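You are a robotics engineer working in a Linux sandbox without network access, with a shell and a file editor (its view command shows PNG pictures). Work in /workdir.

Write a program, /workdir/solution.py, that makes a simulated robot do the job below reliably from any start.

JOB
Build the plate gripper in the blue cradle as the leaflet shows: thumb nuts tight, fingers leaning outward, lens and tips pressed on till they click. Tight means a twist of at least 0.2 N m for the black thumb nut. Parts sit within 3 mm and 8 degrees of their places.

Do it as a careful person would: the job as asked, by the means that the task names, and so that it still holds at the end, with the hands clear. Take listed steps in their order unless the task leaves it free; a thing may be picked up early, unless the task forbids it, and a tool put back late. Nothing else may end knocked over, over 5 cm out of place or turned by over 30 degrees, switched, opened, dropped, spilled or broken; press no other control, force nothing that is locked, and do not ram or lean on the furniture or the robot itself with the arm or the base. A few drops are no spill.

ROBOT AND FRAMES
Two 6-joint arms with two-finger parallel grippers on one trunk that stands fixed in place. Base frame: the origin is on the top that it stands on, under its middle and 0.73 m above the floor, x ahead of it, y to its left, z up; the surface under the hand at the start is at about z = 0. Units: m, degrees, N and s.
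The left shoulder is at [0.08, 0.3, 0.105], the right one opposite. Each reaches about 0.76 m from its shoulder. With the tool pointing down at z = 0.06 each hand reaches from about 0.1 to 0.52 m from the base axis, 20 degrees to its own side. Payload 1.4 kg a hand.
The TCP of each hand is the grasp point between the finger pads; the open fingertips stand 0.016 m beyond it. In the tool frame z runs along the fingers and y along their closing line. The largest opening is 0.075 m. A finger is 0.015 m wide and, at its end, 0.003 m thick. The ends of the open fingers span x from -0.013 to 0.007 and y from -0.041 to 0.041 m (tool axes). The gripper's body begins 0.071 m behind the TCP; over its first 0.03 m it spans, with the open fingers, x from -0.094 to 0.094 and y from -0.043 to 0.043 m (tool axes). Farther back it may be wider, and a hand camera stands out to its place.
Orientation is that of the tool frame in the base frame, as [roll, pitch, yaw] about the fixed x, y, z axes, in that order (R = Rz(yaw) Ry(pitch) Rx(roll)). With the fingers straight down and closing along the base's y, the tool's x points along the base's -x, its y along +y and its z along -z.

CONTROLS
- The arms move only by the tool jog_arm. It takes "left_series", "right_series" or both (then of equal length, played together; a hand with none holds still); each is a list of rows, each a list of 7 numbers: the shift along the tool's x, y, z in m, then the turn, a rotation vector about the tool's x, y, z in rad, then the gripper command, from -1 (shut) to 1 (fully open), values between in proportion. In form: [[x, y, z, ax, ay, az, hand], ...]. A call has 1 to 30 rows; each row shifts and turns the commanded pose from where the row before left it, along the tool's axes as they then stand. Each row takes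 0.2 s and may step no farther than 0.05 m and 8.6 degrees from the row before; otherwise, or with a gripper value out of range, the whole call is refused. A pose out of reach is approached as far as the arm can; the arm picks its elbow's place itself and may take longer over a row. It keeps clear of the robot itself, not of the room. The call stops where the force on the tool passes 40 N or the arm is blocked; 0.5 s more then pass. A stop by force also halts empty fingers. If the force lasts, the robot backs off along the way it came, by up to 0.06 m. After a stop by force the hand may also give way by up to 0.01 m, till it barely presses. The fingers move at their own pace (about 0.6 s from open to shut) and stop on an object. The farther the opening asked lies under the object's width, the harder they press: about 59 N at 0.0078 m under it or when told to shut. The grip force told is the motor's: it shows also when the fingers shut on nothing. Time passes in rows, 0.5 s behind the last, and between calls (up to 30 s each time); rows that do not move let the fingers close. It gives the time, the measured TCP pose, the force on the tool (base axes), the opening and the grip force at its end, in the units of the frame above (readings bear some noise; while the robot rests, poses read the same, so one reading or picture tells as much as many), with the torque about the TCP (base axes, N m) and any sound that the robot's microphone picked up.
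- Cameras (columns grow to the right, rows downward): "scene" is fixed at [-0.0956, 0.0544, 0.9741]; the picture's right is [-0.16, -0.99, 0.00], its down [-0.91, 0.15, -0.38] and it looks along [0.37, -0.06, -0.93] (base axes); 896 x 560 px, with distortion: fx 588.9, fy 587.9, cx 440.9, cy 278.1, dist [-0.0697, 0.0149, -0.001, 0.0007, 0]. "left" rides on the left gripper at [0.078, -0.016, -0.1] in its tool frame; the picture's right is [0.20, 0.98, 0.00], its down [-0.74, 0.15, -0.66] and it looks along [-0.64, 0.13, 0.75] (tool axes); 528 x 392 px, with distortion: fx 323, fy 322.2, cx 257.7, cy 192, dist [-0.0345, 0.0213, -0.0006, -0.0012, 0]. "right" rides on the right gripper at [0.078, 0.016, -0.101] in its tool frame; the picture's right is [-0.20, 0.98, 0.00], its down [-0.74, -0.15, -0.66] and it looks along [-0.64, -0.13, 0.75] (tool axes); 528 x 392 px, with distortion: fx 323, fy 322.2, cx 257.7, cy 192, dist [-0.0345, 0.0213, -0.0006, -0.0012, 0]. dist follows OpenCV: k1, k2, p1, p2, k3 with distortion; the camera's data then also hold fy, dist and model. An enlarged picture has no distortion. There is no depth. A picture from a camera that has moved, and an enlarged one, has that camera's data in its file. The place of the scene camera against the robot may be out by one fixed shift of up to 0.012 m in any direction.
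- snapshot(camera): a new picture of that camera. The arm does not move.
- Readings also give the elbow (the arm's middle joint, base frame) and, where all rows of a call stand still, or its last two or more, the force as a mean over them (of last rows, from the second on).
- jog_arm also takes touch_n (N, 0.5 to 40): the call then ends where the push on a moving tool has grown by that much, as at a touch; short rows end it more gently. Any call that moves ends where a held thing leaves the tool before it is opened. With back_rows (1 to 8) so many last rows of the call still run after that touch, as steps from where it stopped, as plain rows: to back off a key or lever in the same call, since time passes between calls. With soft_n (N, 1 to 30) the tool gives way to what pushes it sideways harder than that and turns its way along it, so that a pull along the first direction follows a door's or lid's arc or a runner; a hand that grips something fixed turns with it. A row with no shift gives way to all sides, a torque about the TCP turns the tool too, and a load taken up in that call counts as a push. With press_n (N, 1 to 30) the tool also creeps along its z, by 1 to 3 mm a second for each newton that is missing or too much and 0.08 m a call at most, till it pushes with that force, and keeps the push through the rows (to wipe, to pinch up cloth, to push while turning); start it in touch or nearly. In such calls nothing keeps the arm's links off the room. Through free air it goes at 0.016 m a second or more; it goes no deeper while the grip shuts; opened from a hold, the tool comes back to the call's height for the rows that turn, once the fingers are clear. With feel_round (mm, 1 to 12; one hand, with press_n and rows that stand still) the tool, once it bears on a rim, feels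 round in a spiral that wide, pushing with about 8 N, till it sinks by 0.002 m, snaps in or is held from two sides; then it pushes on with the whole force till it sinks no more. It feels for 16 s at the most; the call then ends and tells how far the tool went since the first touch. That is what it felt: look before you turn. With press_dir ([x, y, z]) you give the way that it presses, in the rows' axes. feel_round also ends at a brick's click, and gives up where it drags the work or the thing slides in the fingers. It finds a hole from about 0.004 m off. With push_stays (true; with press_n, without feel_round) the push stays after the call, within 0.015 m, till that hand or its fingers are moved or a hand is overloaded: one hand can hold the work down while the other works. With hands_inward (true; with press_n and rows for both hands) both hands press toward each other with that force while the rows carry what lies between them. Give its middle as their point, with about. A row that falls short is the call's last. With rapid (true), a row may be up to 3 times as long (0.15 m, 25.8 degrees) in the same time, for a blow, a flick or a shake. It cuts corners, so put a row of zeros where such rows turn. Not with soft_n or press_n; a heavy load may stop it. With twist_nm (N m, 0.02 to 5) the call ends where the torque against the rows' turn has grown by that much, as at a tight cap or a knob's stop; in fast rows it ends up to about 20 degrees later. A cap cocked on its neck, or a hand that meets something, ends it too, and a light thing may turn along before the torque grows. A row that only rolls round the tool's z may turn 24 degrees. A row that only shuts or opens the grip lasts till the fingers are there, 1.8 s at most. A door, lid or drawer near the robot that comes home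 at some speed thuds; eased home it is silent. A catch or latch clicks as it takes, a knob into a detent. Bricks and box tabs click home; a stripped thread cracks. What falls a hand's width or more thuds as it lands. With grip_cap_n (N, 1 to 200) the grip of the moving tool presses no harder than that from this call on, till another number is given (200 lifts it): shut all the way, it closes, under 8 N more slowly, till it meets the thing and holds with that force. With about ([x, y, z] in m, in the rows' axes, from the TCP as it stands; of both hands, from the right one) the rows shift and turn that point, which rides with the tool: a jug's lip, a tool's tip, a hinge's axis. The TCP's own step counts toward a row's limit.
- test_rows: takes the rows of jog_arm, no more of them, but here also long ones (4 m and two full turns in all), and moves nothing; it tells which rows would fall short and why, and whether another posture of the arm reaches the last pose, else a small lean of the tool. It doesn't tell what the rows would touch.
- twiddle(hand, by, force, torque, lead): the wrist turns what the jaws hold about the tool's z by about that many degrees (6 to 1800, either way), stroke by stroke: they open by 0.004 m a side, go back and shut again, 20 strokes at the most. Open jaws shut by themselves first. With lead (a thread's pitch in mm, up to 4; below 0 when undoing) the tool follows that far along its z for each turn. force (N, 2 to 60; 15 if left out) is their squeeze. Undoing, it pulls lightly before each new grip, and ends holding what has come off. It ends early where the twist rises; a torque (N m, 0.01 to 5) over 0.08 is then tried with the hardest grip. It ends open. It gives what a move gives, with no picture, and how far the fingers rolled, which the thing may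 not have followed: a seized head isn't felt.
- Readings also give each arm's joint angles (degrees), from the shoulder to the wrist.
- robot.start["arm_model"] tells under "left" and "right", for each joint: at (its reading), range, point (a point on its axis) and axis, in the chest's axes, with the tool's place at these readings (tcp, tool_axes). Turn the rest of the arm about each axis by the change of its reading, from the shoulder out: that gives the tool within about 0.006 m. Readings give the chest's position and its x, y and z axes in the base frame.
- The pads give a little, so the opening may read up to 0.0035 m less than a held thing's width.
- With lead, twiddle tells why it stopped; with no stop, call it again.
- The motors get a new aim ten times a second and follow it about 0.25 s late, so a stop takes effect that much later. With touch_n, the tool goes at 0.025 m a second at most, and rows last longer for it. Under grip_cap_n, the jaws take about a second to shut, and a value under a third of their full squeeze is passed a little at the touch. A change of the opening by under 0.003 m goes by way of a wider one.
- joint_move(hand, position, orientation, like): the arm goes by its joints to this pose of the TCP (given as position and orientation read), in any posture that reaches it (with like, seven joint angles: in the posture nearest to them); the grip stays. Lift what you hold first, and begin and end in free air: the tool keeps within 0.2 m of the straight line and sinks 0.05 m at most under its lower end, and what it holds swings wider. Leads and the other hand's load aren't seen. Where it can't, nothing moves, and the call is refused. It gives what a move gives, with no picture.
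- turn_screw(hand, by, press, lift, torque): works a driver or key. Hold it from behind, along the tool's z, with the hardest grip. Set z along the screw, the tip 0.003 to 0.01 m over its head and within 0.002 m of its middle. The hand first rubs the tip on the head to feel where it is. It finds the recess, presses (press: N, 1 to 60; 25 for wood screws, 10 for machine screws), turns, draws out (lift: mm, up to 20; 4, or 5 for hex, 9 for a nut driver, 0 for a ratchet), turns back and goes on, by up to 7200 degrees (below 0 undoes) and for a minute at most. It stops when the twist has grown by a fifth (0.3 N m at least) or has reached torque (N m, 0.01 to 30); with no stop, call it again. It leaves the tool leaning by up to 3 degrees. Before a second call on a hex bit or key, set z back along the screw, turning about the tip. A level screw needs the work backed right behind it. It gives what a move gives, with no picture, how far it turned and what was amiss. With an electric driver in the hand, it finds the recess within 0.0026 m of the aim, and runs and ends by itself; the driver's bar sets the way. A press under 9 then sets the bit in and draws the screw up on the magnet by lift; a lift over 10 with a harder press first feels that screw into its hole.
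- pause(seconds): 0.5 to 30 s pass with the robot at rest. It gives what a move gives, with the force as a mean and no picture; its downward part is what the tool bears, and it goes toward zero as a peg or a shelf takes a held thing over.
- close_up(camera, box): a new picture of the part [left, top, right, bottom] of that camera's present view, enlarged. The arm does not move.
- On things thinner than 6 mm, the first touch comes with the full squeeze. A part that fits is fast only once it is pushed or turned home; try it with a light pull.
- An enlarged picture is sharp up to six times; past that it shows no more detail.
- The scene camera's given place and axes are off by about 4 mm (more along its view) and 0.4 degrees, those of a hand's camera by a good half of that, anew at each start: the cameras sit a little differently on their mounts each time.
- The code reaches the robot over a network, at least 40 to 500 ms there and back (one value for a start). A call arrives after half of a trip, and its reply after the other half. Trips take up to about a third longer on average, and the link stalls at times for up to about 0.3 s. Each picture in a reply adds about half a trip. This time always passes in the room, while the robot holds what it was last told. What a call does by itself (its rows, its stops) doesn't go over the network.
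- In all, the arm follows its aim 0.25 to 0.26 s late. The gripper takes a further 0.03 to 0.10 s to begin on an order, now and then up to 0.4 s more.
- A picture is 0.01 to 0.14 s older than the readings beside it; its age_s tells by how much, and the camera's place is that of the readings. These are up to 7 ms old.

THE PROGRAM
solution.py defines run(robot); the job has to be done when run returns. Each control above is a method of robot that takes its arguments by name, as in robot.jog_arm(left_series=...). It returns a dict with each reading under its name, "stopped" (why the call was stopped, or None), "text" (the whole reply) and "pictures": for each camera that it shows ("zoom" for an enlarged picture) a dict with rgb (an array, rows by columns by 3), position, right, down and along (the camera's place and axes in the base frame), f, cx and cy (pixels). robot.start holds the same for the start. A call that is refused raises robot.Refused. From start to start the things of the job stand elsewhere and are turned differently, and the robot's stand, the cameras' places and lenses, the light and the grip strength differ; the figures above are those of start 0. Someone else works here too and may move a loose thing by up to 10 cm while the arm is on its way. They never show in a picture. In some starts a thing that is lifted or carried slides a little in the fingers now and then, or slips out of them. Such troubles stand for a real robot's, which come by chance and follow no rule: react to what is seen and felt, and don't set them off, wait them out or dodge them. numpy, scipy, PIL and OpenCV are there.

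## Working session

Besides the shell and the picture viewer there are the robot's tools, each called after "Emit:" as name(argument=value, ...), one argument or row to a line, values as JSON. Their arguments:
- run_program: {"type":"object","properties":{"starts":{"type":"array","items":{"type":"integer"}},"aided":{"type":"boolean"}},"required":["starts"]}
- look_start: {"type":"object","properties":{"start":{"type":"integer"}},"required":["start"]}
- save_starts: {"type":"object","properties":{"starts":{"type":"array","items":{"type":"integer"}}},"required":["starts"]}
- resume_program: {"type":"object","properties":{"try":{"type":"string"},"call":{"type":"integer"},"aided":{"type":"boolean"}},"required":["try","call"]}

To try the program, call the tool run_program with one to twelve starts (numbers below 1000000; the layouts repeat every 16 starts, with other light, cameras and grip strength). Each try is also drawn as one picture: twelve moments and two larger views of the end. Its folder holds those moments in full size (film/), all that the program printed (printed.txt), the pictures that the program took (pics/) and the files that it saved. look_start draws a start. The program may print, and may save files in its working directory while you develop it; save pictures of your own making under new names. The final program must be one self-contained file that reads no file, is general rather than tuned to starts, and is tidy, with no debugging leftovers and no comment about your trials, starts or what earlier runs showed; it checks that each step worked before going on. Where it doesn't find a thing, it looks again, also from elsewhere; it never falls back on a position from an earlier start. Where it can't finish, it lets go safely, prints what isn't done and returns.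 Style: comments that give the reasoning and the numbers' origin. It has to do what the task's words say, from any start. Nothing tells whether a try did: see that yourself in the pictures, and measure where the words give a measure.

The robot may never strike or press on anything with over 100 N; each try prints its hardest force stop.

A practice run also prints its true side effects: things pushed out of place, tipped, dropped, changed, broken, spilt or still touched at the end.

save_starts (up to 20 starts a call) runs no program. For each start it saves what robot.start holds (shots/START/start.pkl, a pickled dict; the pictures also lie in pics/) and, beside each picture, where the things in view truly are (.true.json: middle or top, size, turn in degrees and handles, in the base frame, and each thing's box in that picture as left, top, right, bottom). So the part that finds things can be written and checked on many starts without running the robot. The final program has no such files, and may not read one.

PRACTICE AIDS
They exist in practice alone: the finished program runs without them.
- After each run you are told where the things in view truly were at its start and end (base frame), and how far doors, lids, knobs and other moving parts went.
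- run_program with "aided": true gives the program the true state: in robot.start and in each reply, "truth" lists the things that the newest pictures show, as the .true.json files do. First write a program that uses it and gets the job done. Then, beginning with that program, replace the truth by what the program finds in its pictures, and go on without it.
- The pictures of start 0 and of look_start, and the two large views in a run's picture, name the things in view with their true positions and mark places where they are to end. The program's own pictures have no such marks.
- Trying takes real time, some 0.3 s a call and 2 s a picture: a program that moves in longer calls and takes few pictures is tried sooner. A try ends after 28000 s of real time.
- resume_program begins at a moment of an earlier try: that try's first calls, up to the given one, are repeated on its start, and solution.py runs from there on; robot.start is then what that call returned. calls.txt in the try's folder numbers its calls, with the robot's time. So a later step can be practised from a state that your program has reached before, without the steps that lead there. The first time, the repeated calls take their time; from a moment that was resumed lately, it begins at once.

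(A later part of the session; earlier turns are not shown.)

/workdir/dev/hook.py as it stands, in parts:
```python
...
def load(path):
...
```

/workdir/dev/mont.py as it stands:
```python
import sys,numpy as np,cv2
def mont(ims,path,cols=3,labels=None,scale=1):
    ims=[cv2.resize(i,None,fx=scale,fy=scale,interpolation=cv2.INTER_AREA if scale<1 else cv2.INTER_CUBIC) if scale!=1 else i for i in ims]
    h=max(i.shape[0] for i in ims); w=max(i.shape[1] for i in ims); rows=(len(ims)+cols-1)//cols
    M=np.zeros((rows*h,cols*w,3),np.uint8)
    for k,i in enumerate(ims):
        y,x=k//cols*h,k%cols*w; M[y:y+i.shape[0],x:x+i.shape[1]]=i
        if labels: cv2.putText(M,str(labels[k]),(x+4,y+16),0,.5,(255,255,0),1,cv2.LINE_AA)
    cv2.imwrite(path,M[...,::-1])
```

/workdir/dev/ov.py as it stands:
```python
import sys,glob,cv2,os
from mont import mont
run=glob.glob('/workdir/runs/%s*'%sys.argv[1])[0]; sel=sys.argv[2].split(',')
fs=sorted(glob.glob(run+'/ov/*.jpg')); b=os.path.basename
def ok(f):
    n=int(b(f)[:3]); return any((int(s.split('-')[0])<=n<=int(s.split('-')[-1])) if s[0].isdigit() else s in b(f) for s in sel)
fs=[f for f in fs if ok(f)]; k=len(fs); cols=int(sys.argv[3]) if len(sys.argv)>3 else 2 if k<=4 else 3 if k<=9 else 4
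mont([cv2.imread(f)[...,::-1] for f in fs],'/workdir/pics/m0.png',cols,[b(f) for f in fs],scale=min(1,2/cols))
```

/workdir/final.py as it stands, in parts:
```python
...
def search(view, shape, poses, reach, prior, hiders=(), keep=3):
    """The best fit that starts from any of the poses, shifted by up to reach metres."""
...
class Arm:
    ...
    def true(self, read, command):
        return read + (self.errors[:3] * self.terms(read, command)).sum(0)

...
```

```bash
cd /workdir; sed -n '/plan nut/,$p' runs/045_start42/log.txt | grep -v trim | awk '/plan nut/{c++} c>=2' | head -50 | cut -c1-150; grep -v trim runs/045_start48/log.txt | tail -14 | cut -c1-150;  grep -B14 -A3 "TROUB" runs/045_start48/log.txt | grep -v trim | cut -c1-150
```

```text
365 863 plan nut right (24, 0, 5, 25, 0) True 1.20 39.00 32.00
369 875 locate nut [-1.19 -0.9   1.21  0.38 -0.52 -0.  ] 0.50
373 883 at grasp [-0.38 -0.31 -0.06  0.03 -0.02  0.03] [ 0.7 -0.5  0.8]
374 884 gripped 24.00 25.00 59.80
375 884 in hand [ 1.62  2.3  -0.71  0.78 -0.33  0.14] 0.58
379 892 load [ 0.01  0.   -0.04  0.13  0.25  0.02] 0.65 0.58
379 892   assembly [-0.98 -0.99 -1.39 -0.14  0.17 -0.65] 0.54
379 892   below [-0.24 -0.06 -0.02 -0.08  0.7  -0.1 ] 0.76
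379 892   off [0.14 0.61 5.62 0.11 0.9  0.21]
381 896 load [ 0.    0.    0.01  0.07 -0.04  0.01] 0.62 0.58
381 896   assembly [-0.86 -1.08 -1.31 -0.12  0.21 -0.63] 0.57
381 896   below [ 0.03 -0.04  0.01 -0.02  0.11  0.09] 0.56
381 896   off [-0.7   0.03  0.43 -0.    0.96  0.11]
383 898 load [ 0.01  0.01 -0.01 -0.03  0.01  0.03] 0.63 0.58
383 898   assembly [-0.93 -1.05 -1.26 -0.1   0.25 -0.64] 0.57
383 898   below [ 0.07 -0.07  0.02 -0.2   0.18  0.07] 0.56
383 898   off [-0.06  0.27 -0.25 -0.03  0.96  0.18]
384 901   dipped [-0.21  0.38  7.38 -0.16  1.41  0.21] [0.3 0.4 1.7] False
385 907   pressed [-0.97  2.57 -0.43  0.81 -0.19 -0.86] [0.9 2.  4.3] False
386 908   coned [-1.36  3.27  7.37  0.95 -0.07 -0.76] [-0.4 -0.6  2.3] False
387 912   stroke 108.09 77.86 0.07 24.00
389 916 turning right (8, 0, 5, 25, 0)
391 923 locate nut [ 2.62 -1.83 -0.01 -0.08  0.1  -0.  ] 0.12
394 926   inspect assembly [-0.35 -0.95 -0.95 -0.19  0.08 -0.47] 0.43
394 926   inspect [-0.26 -0.45 -0.02  0.04 -0.04  0.14] 0.05 [ 0.07 -0.15 10.48  0.19  1.09  0.35] 0.10
397 933   inspect assembly [ 0.04 -1.28 -0.78 -0.15 -0.04 -0.42] 0.27
397 933   inspect [-0.09  0.26 -0.01 -0.02 -0.01 -0.08] 0.03 [ 0.17  0.2   9.99 -0.44  0.1   0.42] 0.07
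397 933 TROUBLE the thumb nut does not sit in its place
397 933 hunt ['nut'] [ 0.3 -0.2  0. ]
400 938 hunt ['nut'] [ 0.21 -0.14  0.  ]
403 946 hunt ['nut'] [ 0.37 -0.26  0.  ]
406 955 hunt ['nut'] [ 0.36 -0.12  0.  ]
409 963 hunt ['nut'] [ 0.31 -0.31  0.01]
412 971 hunt ['nut'] [ 0.12 -0.16  0.  ]
415 981 hunt ['nut'] [ 0.36 -0.03  0.  ]
418 993 hunt ['nut'] [0.19 0.14 0.  ]
421 1001 TROUBLE the thumb nut is not to be found
421 1001 hunt ['nut'] [0.06 0.13 0.  ]
424 1008 hunt ['nut'] [-0.   -0.24  0.  ]
428 1033 NEWKEYS {'left hand out of reach, approached as far as the arm can': "row 14 (row 14: the arm would meet the robot's body; short by 0.004 m a
432 1037 hunt ['nut'] [ 0.1  -0.42  0.  ]
437 1053 hunt ['nut'] [ 0.49 -0.45  0.  ]
440 1062 hunt ['nut'] [0.63 0.14 0.  ]
444 1076 hunt ['nut'] [0.37 0.07 0.  ]
448 1091 hunt ['nut'] [0.16 0.32 0.  ]
453 1109 hunt ['nut'] [0.28 0.31 0.  ]
458 1126 TROUBLE the thumb nut is not to be found
458 1126 hunt ['nut'] [ 0.53 -0.16  0.  ]
462 1138 hunt ['nut'] [0.05 0.44 0.  ]
466 1151 hunt ['nut'] [ 0.61 -0.34  0.  ]
642 1496   off [ 2.86 -0.44  6.7  -0.    0.53 -0.07]
649 1507 load [-0.    0.   -0.02 -0.08  0.03 -0.01] 0.68 0.66
649 1507   assembly [ 0.92  0.84 -1.67  1.04 -0.38  0.62] 0.58
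649 1507   below [ 0.04 -0.1  -0.    0.14 -0.47 -0.84] 0.57
649 1507   off [-0.02  0.43 -0.76 -0.11  0.67 -0.62]
650 1510   dipped [-0.03  0.25 11.78 -0.04  0.53 -0.66] [-0.7 -0.9  0.7] False
651 1516   pressed [-1.03  3.86 -5.19  0.64  0.86 -0.77] [0.8 2.6 3.9] False
652 1517   coned [-1.55  4.54  4.75  0.77  0.9  -0.66] [-1.7 -1.3  0.2] False
653 1520 HEARD snap
653 1520   pressed [ 2.3  -1.   -5.71 -0.61  0.02  0.15] [2.  3.8 9.9] True
654 1521   snap 11 [ 1.91  0.63 -0.54 -0.06  0.19  0.07] True
655 1523   pressed [ 0.65  1.34 -0.85  0.13  0.07 -0.05] [2.21 1.36 3.85] True
660 1528   inspect assembly [ 0.27  1.78 -1.26  0.81 -0.18  0.64] 0.55
660 1528   inspect [ 0.16  0.08 -0.28 -0.31  0.12 -1.11] 0.70 [ 0.26  0.12  1.58 -1.22  1.14 -0.3 ] 0.37
99 287   dipped [-0.1   0.57 10.26 -0.76  1.54 -0.  ] [-0.1  0.2 -1.6] False
100 291   pressed [-0.53  1.58  0.69  0.31  0.15  0.38] [-0.5 -0.7 -1. ] False
101 292   pushed [-0.53  1.56 -0.23  0.3   0.2   0.45] [ 0.68  0.45 -0.99] False
105 296   inspect assembly [-1.12  0.33  0.47 -0.15  0.17  0.16] 0.67
105 296   inspect [-0.09  0.46 -0.11  0.34  0.17  0.06] 0.66 [-0.09  0.68 -0.25  0.53  0.21  0.08] 0.66
105 296 plan housing left (16, 0, 8, 52, 0) True 0.91 66.00 59.00
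109 308 locate housing [-0.04 -0.19  0.14 -0.45  0.03 -0.1 ] 0.62
111 315 at grasp [-0.32 -0.36  0.39  0.11  0.18 -0.06] [-1.5 -0.6  0.2]
112 316 gripped 51.70 52.00 58.80
113 316 in hand [-0.64 -0.36 -0.24  0.18  0.26 -0.08] 0.58
116 326   aside [-0.72 -0.15 -0.25  0.05  0.31 -0.28] 0.57
118 329 load [ 0.01 -0.02  0.07 -0.01  0.03 -0.01] 0.63 0.58
118 329   assembly [-0.72 -0.15 -0.25  0.05  0.31 -0.28] 0.00
118 329 TROUBLE the place for the housing is not to be made out
120 332 load [-0.    0.01 -0.1   0.05 -0.02  0.02] 0.58 0.58
120 332 put back 0.22 [[ 0.    0.    1.  ]
 [ 0.18  0.06 -0.  ]]
```

```bash
cd /workdir/dev; python ov.py 045_start42 369-400 4; grep -h -A3 "dipped" ../runs/04[15]*/log.txt | grep -c . ; python - <<'E'
import re,glob
for f in sorted(glob.glob('/workdir/runs/04[15]*/log.txt')):
    kind=None; out=[]; 
    for l in open(f):
        w=l.split()
        if len(w)>3 and w[2]=='plan': kind=w[3]
        if kind=='nut' and len(w)>3 and w[2] in('dipped','coned','pushed','RIM'):
            m=re.search(r'\[(.*?)\]',l); v=[float(x) for x in m.group(1).split()] if m else [0,0,0]
            out.append('%s%.1f/%.1f'%(w[2][0],v[2],(v[0]**2+v[1]**2)**.5))
        if kind=='nut' and len(w)>3 and w[2]=='turning': out.append('|')
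    print(f.split('/')[3],' '.join(out))
E
```

```text
1430
041_start28 d7.4/0.9 c6.0/0.9 | d9.5/0.5 c4.9/2.9 |
041_start30 d7.7/0.4 c4.5/0.8 | d7.3/1.0 |
041_start31 d8.3/0.4 c4.9/1.9 | d7.6/0.8 c5.2/0.8 |
041_start32 d7.6/0.5 c6.2/0.4 | d6.9/0.5 |
041_start33 d11.0/0.3 d4.5/1.4 | d11.2/1.5 d6.4/1.8 |
041_start34 d8.7/0.2 c4.2/1.3 | d12.9/0.2 d7.9/0.5 c4.9/2.8 |
041_start35 d6.5/0.5 | | | | d7.1/0.4 |
041_start37 d7.4/0.7 c4.4/2.2 | d7.2/0.5 |
041_start38 d7.6/1.1 c5.4/2.5 | d6.7/0.4 |
041_start39 d7.6/0.2 c5.6/1.5 | d14.1/0.7 d9.3/0.2 c6.7/1.1 |
045_start141 d7.1/0.4 | d12.3/0.4 d6.5/0.5 |
045_start157 d7.3/0.2 | d11.4/0.4 d9.5/0.5 c5.2/1.6 |
045_start173 d8.4/0.7 c6.0/0.8 | d11.9/1.6 d9.2/1.7 c7.9/1.0 p5.9/1.6 |
045_start40 d8.7/0.8 c5.1/1.9 | d8.4/1.0 c5.1/1.4 |
045_start41 d11.8/1.0 d9.2/0.9 c5.7/1.0 | d9.7/0.6 c6.1/1.2 |
045_start42 d7.6/0.6 c4.8/2.1 | d7.4/0.4 c7.4/3.5 |
045_start43 d7.0/1.2 | d7.3/0.1 |
045_start44 d7.2/0.5 | d5.4/1.6 |
045_start46 d7.8/0.0 c5.9/1.6 | d12.1/0.6 d10.6/0.6 d9.2/0.2 c8.3/1.3 R0.0/0.0 d10.3/0.8 c8.3/3.0 R0.0/0.0 d12.6/0.3 d11.8/2.1 d12.7/2.3 c12.2/1.5 R0.0/0.0 d6.6/0.9 |
045_start47 d7.0/0.4 | d13.4/2.0 d6.8/1.7 |
045_start48 d7.8/0.2 c5.1/0.3 | d6.5/0.3 |
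045_start49 d9.0/0.3 c6.1/1.1 | d6.0/0.2 |
```

View /workdir/pics/m0.png

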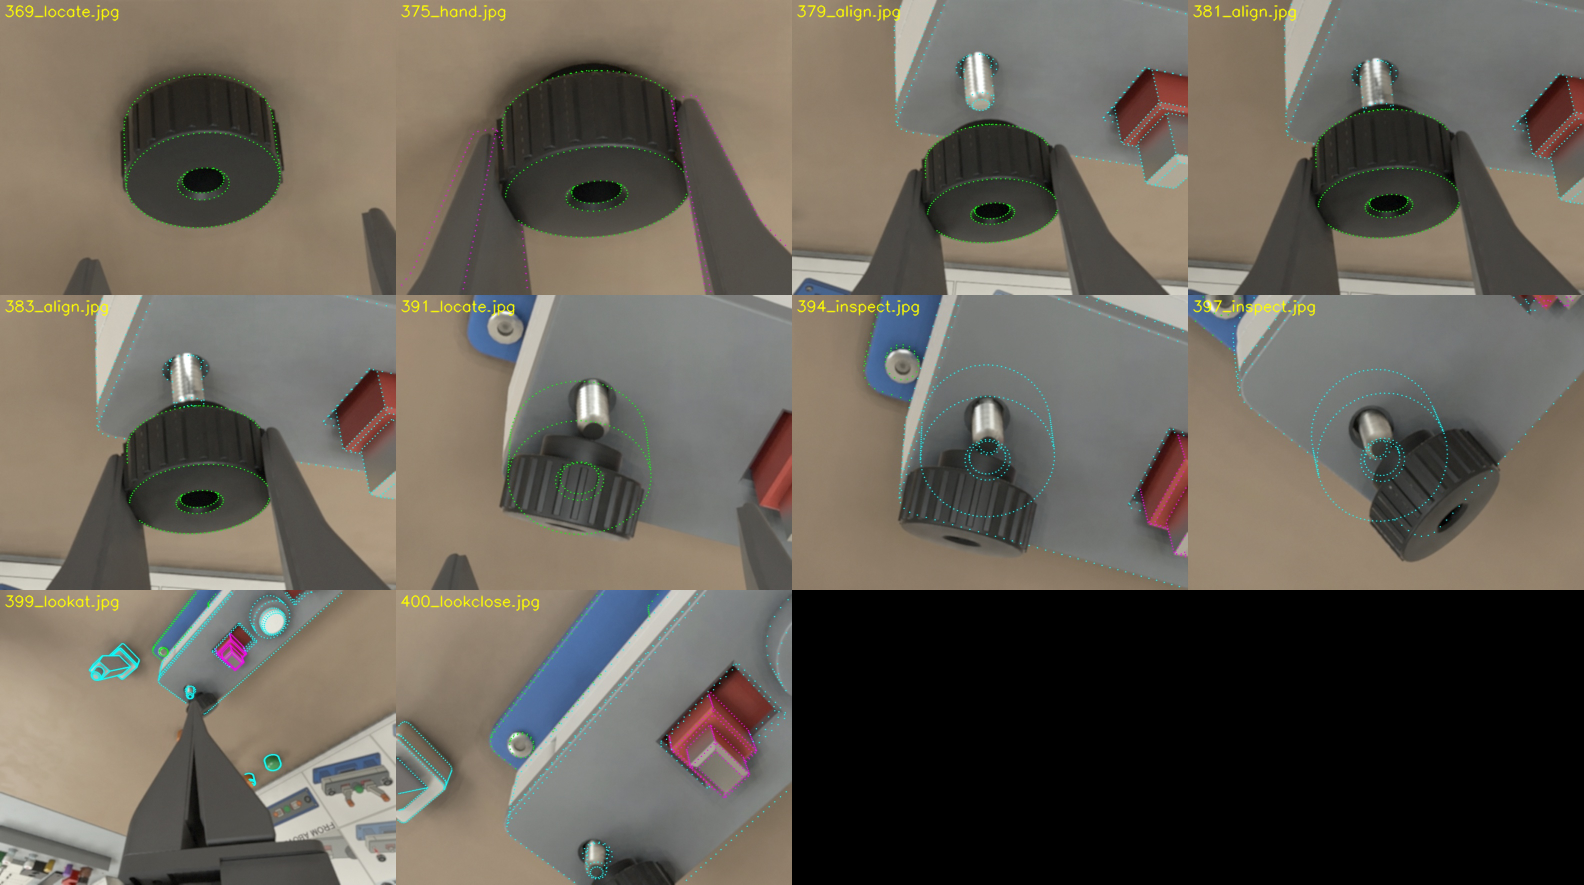

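```bash
cd /workdir; python -c "
import json,glob
d=json.load(open(glob.glob('shots/0/pics/*scene*.true.json')[0])); print(str(d)[:700])"; cat src/b_shape.py | sed -n 1,111p; sed -n '/^class Edges/,/^def span/p' src/c_vision.py
```

```text
{'time_s': 0.0, 'things': [{'name': 'drive motor', 'centre': [0.193, 0.126, 0.025], 'size': [0.044, 0.028, 0.05], 'yaw': -164.0, 'tilt': 0, 'foot_top_z': [0.0, 0.05], 'box': [363, 323, 390, 357]}, {'name': 'gripper housing', 'centre': [0.323, 0.263, 0.02], 'size': [0.18, 0.052, 0.04], 'yaw': -22.0, 'tilt': 0, 'foot_top_z': [0.0, 0.04], 'box': [258, 233, 320, 335]}, {'name': 'crank disc', 'centre': [0.406, 0.086, 0.008], 'size': [0.032, 0.032, 0.015], 'yaw': 112.0, 'tilt': 0, 'foot_top_z': [0.0, 0.015], 'box': [376, 219, 393, 236]}, {'name': 'gripper cover', 'centre': [0.38, -0.088, 0.014], 'size': [0.18, 0.052, 0.027], 'yaw': -82.0, 'tilt': 0, 'foot_top_z': [0.0, 0.027], 'box': [430, 202, 53
from a_kin import *  # build: skip


# ----------------------------------------------------------------------------
# Shapes. A shape is a list of lofts: convex cross-sections stacked along z,
# solid (+1) or cut away (-1), with edges rounded by some radius. All in mm.
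# ----------------------------------------------------------------------------

def rect(x, y, sx, sy, z, r=0):
    arc = np.arange(5) * 22.5 if r else [0]
    return np.array([[x + a * (sx / 2 - r) + r * np.cos((90 * k + t) * DEG),
                      y + b * (sy / 2 - r) + r * np.sin((90 * k + t) * DEG), z]
                     for k, (a, b) in enumerate(((1, 1), (-1, 1), (-1, -1), (1, -1))) for t in arc])


def lathe(profile, x=0, y=0, sign=1, rho=0):
    """A round loft from (diameter, height) pairs."""
    n = 32 if max(d for d, _ in profile) > 10.7 else 16
    t = np.arange(n) * 2 * np.pi / n
    circle = np.c_[np.cos(t), np.sin(t), 0 * t] * (1 + (np.pi / n) ** 2 / 3) / 2  # same mean radius
    return [circle * d + [x, y, z] for d, z in profile], sign, rho


def box(x, sx, sy, z0, z1, r=0, chamfer=0, rho=0, y=0):
    top = [rect(x, y, sx - 2 * chamfer, sy - 2 * chamfer, z1, r)] if chamfer else []
    return [rect(x, y, sx, sy, z0, r), rect(x, y, sx, sy, z1 - chamfer, r)] + top, 1, rho


def peg(x, d, z0, z1, chamfer=0, rho=0, y=0):
    top = [(d - 2 * chamfer, z1)] if chamfer else []
    return lathe([(d, z0), (d, z1 - chamfer)] + top, x, y, 1, rho)


def slot(x, sx, sy, z0, z1, chamfer=0):
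    return box(x, sx, sy, z0, z1, 0, chamfer)[0][:2] + (
        [rect(x, 0, sx + 2 * chamfer, sy + 2 * chamfer, z1)] if chamfer else []), -1, 0


def bore(x, d, z0, z1, chamfer):
    return lathe([(d, z0), (d, z1 - chamfer), (d + 2 * chamfer, z1)], x, sign=-1)


class Shape:
    """Points along a shape's edges, and the planes that bound its convex pieces."""

    def __init__(self, lofts, spacing, counts=None):
        edges, planes, signs, self.first, self.solids, self.lofts = [], [], [], [], [], lofts
        for sections, sign, rho in lofts:
            S = np.array(sections) * MM
            after = np.roll(S, -1, 1)
            N = unit(np.cross(after[1:] - S[:-1], S[1:] - after[:-1]))
            up = np.tile(EZ, (S.shape[1], 1))
            radius = np.full(len(up), rho * MM)
            for i in range(len(S)):
                below = sign * (N[i - 1] if i else -up)
                edges.append(np.c_[S[i], after[i], below, sign * N[i] if i < len(N) else up, radius])
            for i, n in enumerate(N):
                edges.append(np.c_[S[i], S[i + 1], sign * np.roll(n, 1, 0), sign * n, radius])
                self.first.append(sum(map(len, planes)))
                signs.append(sign)
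                caps = [[0, 0, -1, -S[i, 0, 2]], [0, 0, 1, S[i + 1, 0, 2]]]
                planes.append(np.r_[np.c_[n, (n * S[i]).sum(1)], caps])
                if sign > 0:
                    self.solids.append(np.r_[S[i], S[i + 1]])
        self.planes, self.signs = np.concatenate(planes).astype(np.float32), np.array(signs, np.float32)
        E = np.concatenate(edges)
        length = np.linalg.norm(E[:, 3:6] - E[:, :3], axis=1) / (spacing * MM)
        self.counts = np.maximum(1, np.round(length)).astype(int) if counts is None else counts
        t = np.concatenate([(np.arange(c) + .5) / c for c in self.counts])
        self.share = np.repeat(length / self.counts, self.counts)
        E = np.repeat(E, self.counts, 0)
        self.P = E[:, :3] + t[:, None] * (E[:, 3:6] - E[:, :3])
        self.D, self.N1, self.N2, self.rho = unit(E[:, 3:6] - E[:, :3]), E[:, 6:9], E[:, 9:12], E[:, 12]
        self.cos = (self.N1 * self.N2).sum(1)
        self.crease = self.cos < .89  # facets of a round face meet at under 27 degrees
        self.corners = np.concatenate(self.solids)
        self.centre = (self.corners.min(0) + self.corners.max(0)) / 2
        self.radius = np.linalg.norm(self.corners - self.centre, axis=1).max()

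    def thickness(self, X, eye):
        """How much material lies between the points X and the eye."""
        n, d = self.planes[:, :3], self.planes[:, 3]
        a = X.astype(np.float32) @ n.T - d
        slope = a - (n @ eye.astype(np.float32) - d)
        slope[np.abs(slope) < 1e-9] = 1e-9
        t = a / slope
        enter = np.maximum.reduceat(np.where(slope > 0, t, 0), self.first, 1).clip(0, 1)
        leave = np.minimum.reduceat(np.where(slope > 0, 1, t), self.first, 1).clip(0, 1)
        return np.maximum(leave - enter, 0) @ self.signs * np.linalg.norm(X - eye, axis=1)

    def hides(self, X, eye):
        ray = unit(X - eye)
        i = np.flatnonzero(np.linalg.norm(np.cross(self.centre - eye, ray), axis=1) < self.radius)
        hidden = np.zeros(len(X), bool)
        if len(i):
            hidden[i] = self.thickness(X[i], eye) > .3 * MM
        return hidden

    def visible(self, eye):
        """The edge points seen from the eye, and which of them are on an outline."""
        front1, front2 = ((N * (eye - self.P)).sum(1) > 0 for N in (self.N1, self.N2))
        i = np.flatnonzero(np.where(self.crease, front1 | front2, front1 ^ front2))
        i = i[self.thickness(self.P[i] + unit(self.N1[i] + self.N2[i]) * .1 * MM, eye) < .15 * MM]
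        return i, (front1 ^ front2)[i]

    def points(self, eye, i):
        """Where those edge points show, given the rounding of the edges."""
        v, N1, N2 = unit(eye - self.P[i]), self.N1[i], self.N2[i]
        f1, f2 = (N1 * v).sum(1)[:, None], (N2 * v).sum(1)[:, None]
        n = np.where(f1 * f2 < 0, np.abs(f2) * N1 + np.abs(f1) * N2, N1 + N2)
        return self.P[i] + self.rho[i, None] * (unit(n) - (N1 + N2) / np.maximum(1 + self.cos[i, None], .3))
class Edges:
    """The edge points of a shape that a view shows, and how they move with the shape."""

    def __init__(self, view, shape, T, hiders=()):
        eye = move(inv(T), view.eye)
        i, outline = shape.visible(eye)
        X = move(T, shape.points(eye, i))
        ok = view.shows(X, hiders)
        self.seen = shape.share[i[ok]].sum() / max(shape.share[i].sum(), 1e-9)
        self.i, self.outline, self.X = i[ok], outline[ok], X[ok]
        Y = move(view.to_camera, self.X)
        D = shape.D[self.i] @ (view.to_camera @ T)[:3, :3].T
        t = D[:, :2] - Y[:, :2] / Y[:, 2:] * D[:, 2:]
        self.weight = np.minimum(np.linalg.norm(t, axis=1) * shape.share[self.i], 1.3)
        self.u, self.n = view.px(self.X), unit(t)[:, ::-1] * [-1, 1]
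        g = np.c_[self.n, -(self.n * Y[:, :2]).sum(1) / Y[:, 2]] * view.f / Y[:, 2:]
        self.g = g @ view.camera[:3, :3].T  # pixels across the edge for each metre of shift

    def jacobian(self, origin):
        return np.c_[self.g, np.cross(self.X - origin, self.g)]


def loose(xy, z, tilt, yaw):
    """Information matrix of a pose that is known within so many mm and degrees."""
    return np.diag(1 / np.array([xy * MM, xy * MM, z * MM, tilt * DEG, tilt * DEG, yaw * DEG]) ** 2)


def fit(views, body, T, prior, widths=(5, 3, 2, 1.3, .9), hiders=(), anchor=None):
    """Pose, score (share of edges found, 0 to 1) and information matrix of the best fit.

    The body is a shape, or a list of shapes with their poses in it. Each edge
    point is drawn to the picture's edges within a width that shrinks from round
    to round; the prior holds the pose near the anchor.
    """
    anchor = T if anchor is None else anchor
    members = body if isinstance(body, list) else [(body, np.eye(4))]
    for width in widths:
        origin, sets, placed = T[:3, 3], [], [(shape, T @ offset) for shape, offset in members]
        for view, member in itertools.product(views, placed):
            e = Edges(view, *member, list(hiders) + [m for m in placed if m is not member])
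            if len(e.i):
                found = view.peaks(e.u, e.n, int(2.5 * width + 2), .7 if width < 2.5 else 1.3)
                sets.append((e.jacobian(origin), e.weight, *found))
        if sum(len(s[0]) for s in sets) < 8:
            return T, 0.0, np.zeros((6, 6))
        J, weight, offset, strength = map(np.concatenate, zip(*sets))
        away, x = gap(anchor, T), np.zeros(6)
        for _ in range(6):
            pull = strength * np.exp(-.5 * ((offset - (J @ x)[:, None]) / width) ** 2)
            total = pull.sum(1)
            w = total / (total + .15) * weight * .25 / width ** 2  # neighbours err alike: four count as one
            H = (J.T * w) @ J
            x = np.linalg.solve(H + prior, J.T @ (w * (pull * offset).sum(1) / (total + 1e-9)) - prior @ away)
        T = nudge(T, origin, x)
    hit = (strength * np.exp(-.5 * (offset - (J @ x)[:, None]) ** 2)).max(1)
    return T, hit @ weight / weight.sum(), H


def slide(view, shape, T, reach, hiders=(), step=3):
    """Best shift of a shape across the picture within reach pixels: the shift and its score."""
    e = Edges(view, shape, T, hiders)
    if len(e.i) < 8:
        return np.zeros(2), 0.0
    maps, r = view.responses(step), int(reach // step) + 1
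    padded = view.cache.get(("padded", step, r))
    if padded is None:
        padded = view.cache["padded", step, r] = np.pad(maps, ((0, 0), (r, r + 1), (r, r + 1)))
    windows = np.lib.stride_tricks.sliding_window_view(padded, (2 * r + 1,) * 2, (1, 2))
    direction = np.round(np.arctan2(e.n[:, 1], e.n[:, 0]) / np.pi * 8).astype(int) % 8
    x, y = np.round(e.u / step).astype(int).T
    weight = (e.weight * (1 + e.outline)).astype(np.float32)
    score = np.tensordot(weight / weight.sum(), windows[direction, y, x], 1)
    y, x = np.unravel_index(score.argmax(), score.shape)
    return step * np.array([x - r, y - r]), float(score.max())


def slid(view, shape, T, shift):
    """The pose moved by that shift in the picture: level, unless the line of sight is within some 15 degrees of level."""
    centre = move(T, shape.centre)
    ray = unit(view.ray(view.px(centre) + shift))
    weighted = ray * [1, 1, 600 * ray[2] ** 2]
    return shifted(T, view.eye + ray * ((centre - view.eye) @ weighted) / (ray @ weighted) - centre)


def span(view, shape, T):
```

```bash
cd /workdir/dev; python - <<'E'
import re,glob
for f in sorted(glob.glob('/workdir/runs/04[15]*/log.txt')+glob.glob('/workdir/runs/032*/log.txt')):
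    kind=None; out=[]; 
    for l in open(f):
        w=l.split()
        if len(w)>3 and w[2]=='plan':
            kind=w[3]; fam=re.search(r'\((.*)\)',l).group(1).split(', '); tilt=fam[0] if '045' in f else fam[-2]
        m=re.search(r'\[(.*?)\]',l)
        if kind=='nut' and len(w)>3 and w[2]=='in':
            v=[float(x) for x in m.group(1).split()]; out.append('| t%s h%.1f,%.1f s%s'%(tilt,(v[0]**2+v[1]**2)**.5,v[2],w[-1]))
        if kind=='nut' and len(w)>3 and w[2] in('dipped','coned','RIM'):
            v=[float(x) for x in m.group(1).split()] if m else [0,0,0]
            if w[2]=='dipped' and out[-1][0]=='d': out.pop()
            out.append('%s%.1f'%(w[2][0],v[2]))
        if kind=='nut' and len(w)>3 and w[2]=='stroke' and out[-1][0] in 'dc': out.append('T%.0f'%float(w[3]))
    print(f.split('/')[3][4:],' '.join(out))
E
```

```text
start11 | t8 h0.2,0.4 s0.55 d6.5 T115 | t8 h1.3,-0.5 s0.51 d8.5 c4.4 T115
start12 | t8 h0.6,-0.0 s0.51 d7.6 c6.3 T108 | t8 h0.2,0.6 s0.57 d7.5 c4.7 T115
start13 | t8 h0.7,-0.4 s0.59 d7.8 c4.5 T108 | t16 h1.0,-0.6 s0.57 d5.5 T54
start14 | t8 h0.4,0.3 s0.62 d8.6 c4.8 T122 | t24 h0.5,0.3 s0.62 d7.3 T102
start15 | t8 h0.7,0.1 s0.51 d8.3 c5.4 T115 | t8 h0.4,-0.2 s0.58 d6.0 T115
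start16 | t8 h0.8,0.3 s0.60 d6.8 T108 | t8 h1.2,-0.2 s0.58 d7.3 T108
start17 | t8 h0.9,-0.3 s0.58 d8.1 c4.5 T108 | t16 h1.0,-0.8 s0.55 d9.1 c5.9 T47
start19 | t8 h0.7,-0.2 s0.58 d7.7 c5.1 T95 | t8 h0.3,-0.0 s0.59 d9.2 c5.4 T108
start21 | t8 h0.9,0.2 s0.61 d7.5 c4.7 T115 | t8 h1.2,0.2 s0.59 d7.4 c4.5 T115
start4 | t8 h0.5,-0.5 s0.50 d8.0 c4.8 T114 | t16 h1.6,0.4 s0.55 d7.5 c5.3 T67
start28 | t8 h0.3,-0.4 s0.53 d7.4 c6.0 T108 | t8 h1.0,-0.2 s0.51 d9.5 c4.9 T114
start30 | t8 h0.6,0.8 s0.61 d7.7 c4.5 T122 | t24 h1.2,0.5 s0.53 d7.3 T101
start31 | t8 h2.0,-0.3 s0.52 d8.3 c4.9 T115 | t8 h0.7,-0.1 s0.58 d7.6 c5.2 T115
start32 | t8 h0.7,0.6 s0.59 d7.6 c6.2 T108 | t8 h0.6,0.5 s0.60 d6.9 T108
start33 | t8 h0.2,-0.0 s0.61 d4.5 T108 | t16 h0.7,-0.5 s0.61 d6.4 T47
start34 | t8 h0.9,0.3 s0.56 d8.7 c4.2 T115 | t16 h0.9,-0.3 s0.58 d7.9 c4.9 T67
start35 | t16 h0.7,-0.1 s0.55 d6.5 T74 | t8 h1.1,0.1 s0.55 d7.1 T109
start37 | t8 h1.1,-0.6 s0.54 d7.4 c4.4 T115 | t8 h0.2,-0.6 s0.50 d7.2 T115
start38 | t8 h0.2,-0.2 s0.55 d7.6 c5.4 T108 | t8 h1.5,0.2 s0.64 d6.7 T115
start39 | t8 h0.7,0.1 s0.55 d7.6 c5.6 T108 | t16 h0.4,-0.4 s0.55 d9.3 c6.7 T67
start141 | t8 h0.6,-0.2 s0.59 d7.1 T109 | t16 h0.3,-0.2 s0.59 d6.5 T54
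start157 | t8 h0.5,-0.3 s0.56 d7.3 T108 | t16 h1.0,-0.5 s0.52 d9.5 c5.2 T54
start173 | t8 h1.0,-0.1 s0.58 d8.4 c6.0 T108 | t16 h0.8,-0.2 s0.58 d9.2 c7.9 T61
start40 | t8 h0.5,-0.1 s0.60 d8.7 c5.1 T115 | t8 h0.6,-0.4 s0.56 d8.4 c5.1 T101
start41 | t16 h1.0,-0.6 s0.62 d9.2 c5.7 T61 | t8 h0.3,0.2 s0.59 d9.7 c6.1 T108
start42 | t8 h1.3,-0.7 s0.56 d7.6 c4.8 T108 | t24 h2.8,-0.7 s0.58 d7.4 c7.4 T108
start43 | t8 h0.3,-0.1 s0.52 d7.0 T115 | t8 h1.3,-0.4 s0.53 d7.3 T121
start44 | t8 h0.7,-0.4 s0.50 d7.2 T107 | t8 h1.0,-0.6 s0.57 d5.4 T115
start46 | t8 h0.7,0.8 s0.55 d7.8 c5.9 T108 | t24 h0.5,-0.1 s0.51 d9.2 c8.3 R0.0 d10.3 c8.3 R0.0 d12.7 c12.2 R0.0 d6.6 T67
start47 | t8 h1.0,0.5 s0.50 d7.0 T115 | t16 h1.1,0.4 s0.53 d6.8 T74
start48 | t8 h0.3,-0.6 s0.54 d7.8 c5.1 T81 | t8 h0.3,0.4 s0.61 d6.5 T108
start49 | t8 h0.8,0.7 s0.60 d9.0 c6.1 T108 | t16 h0.8,-0.6 s0.59 d6.0 T47
```

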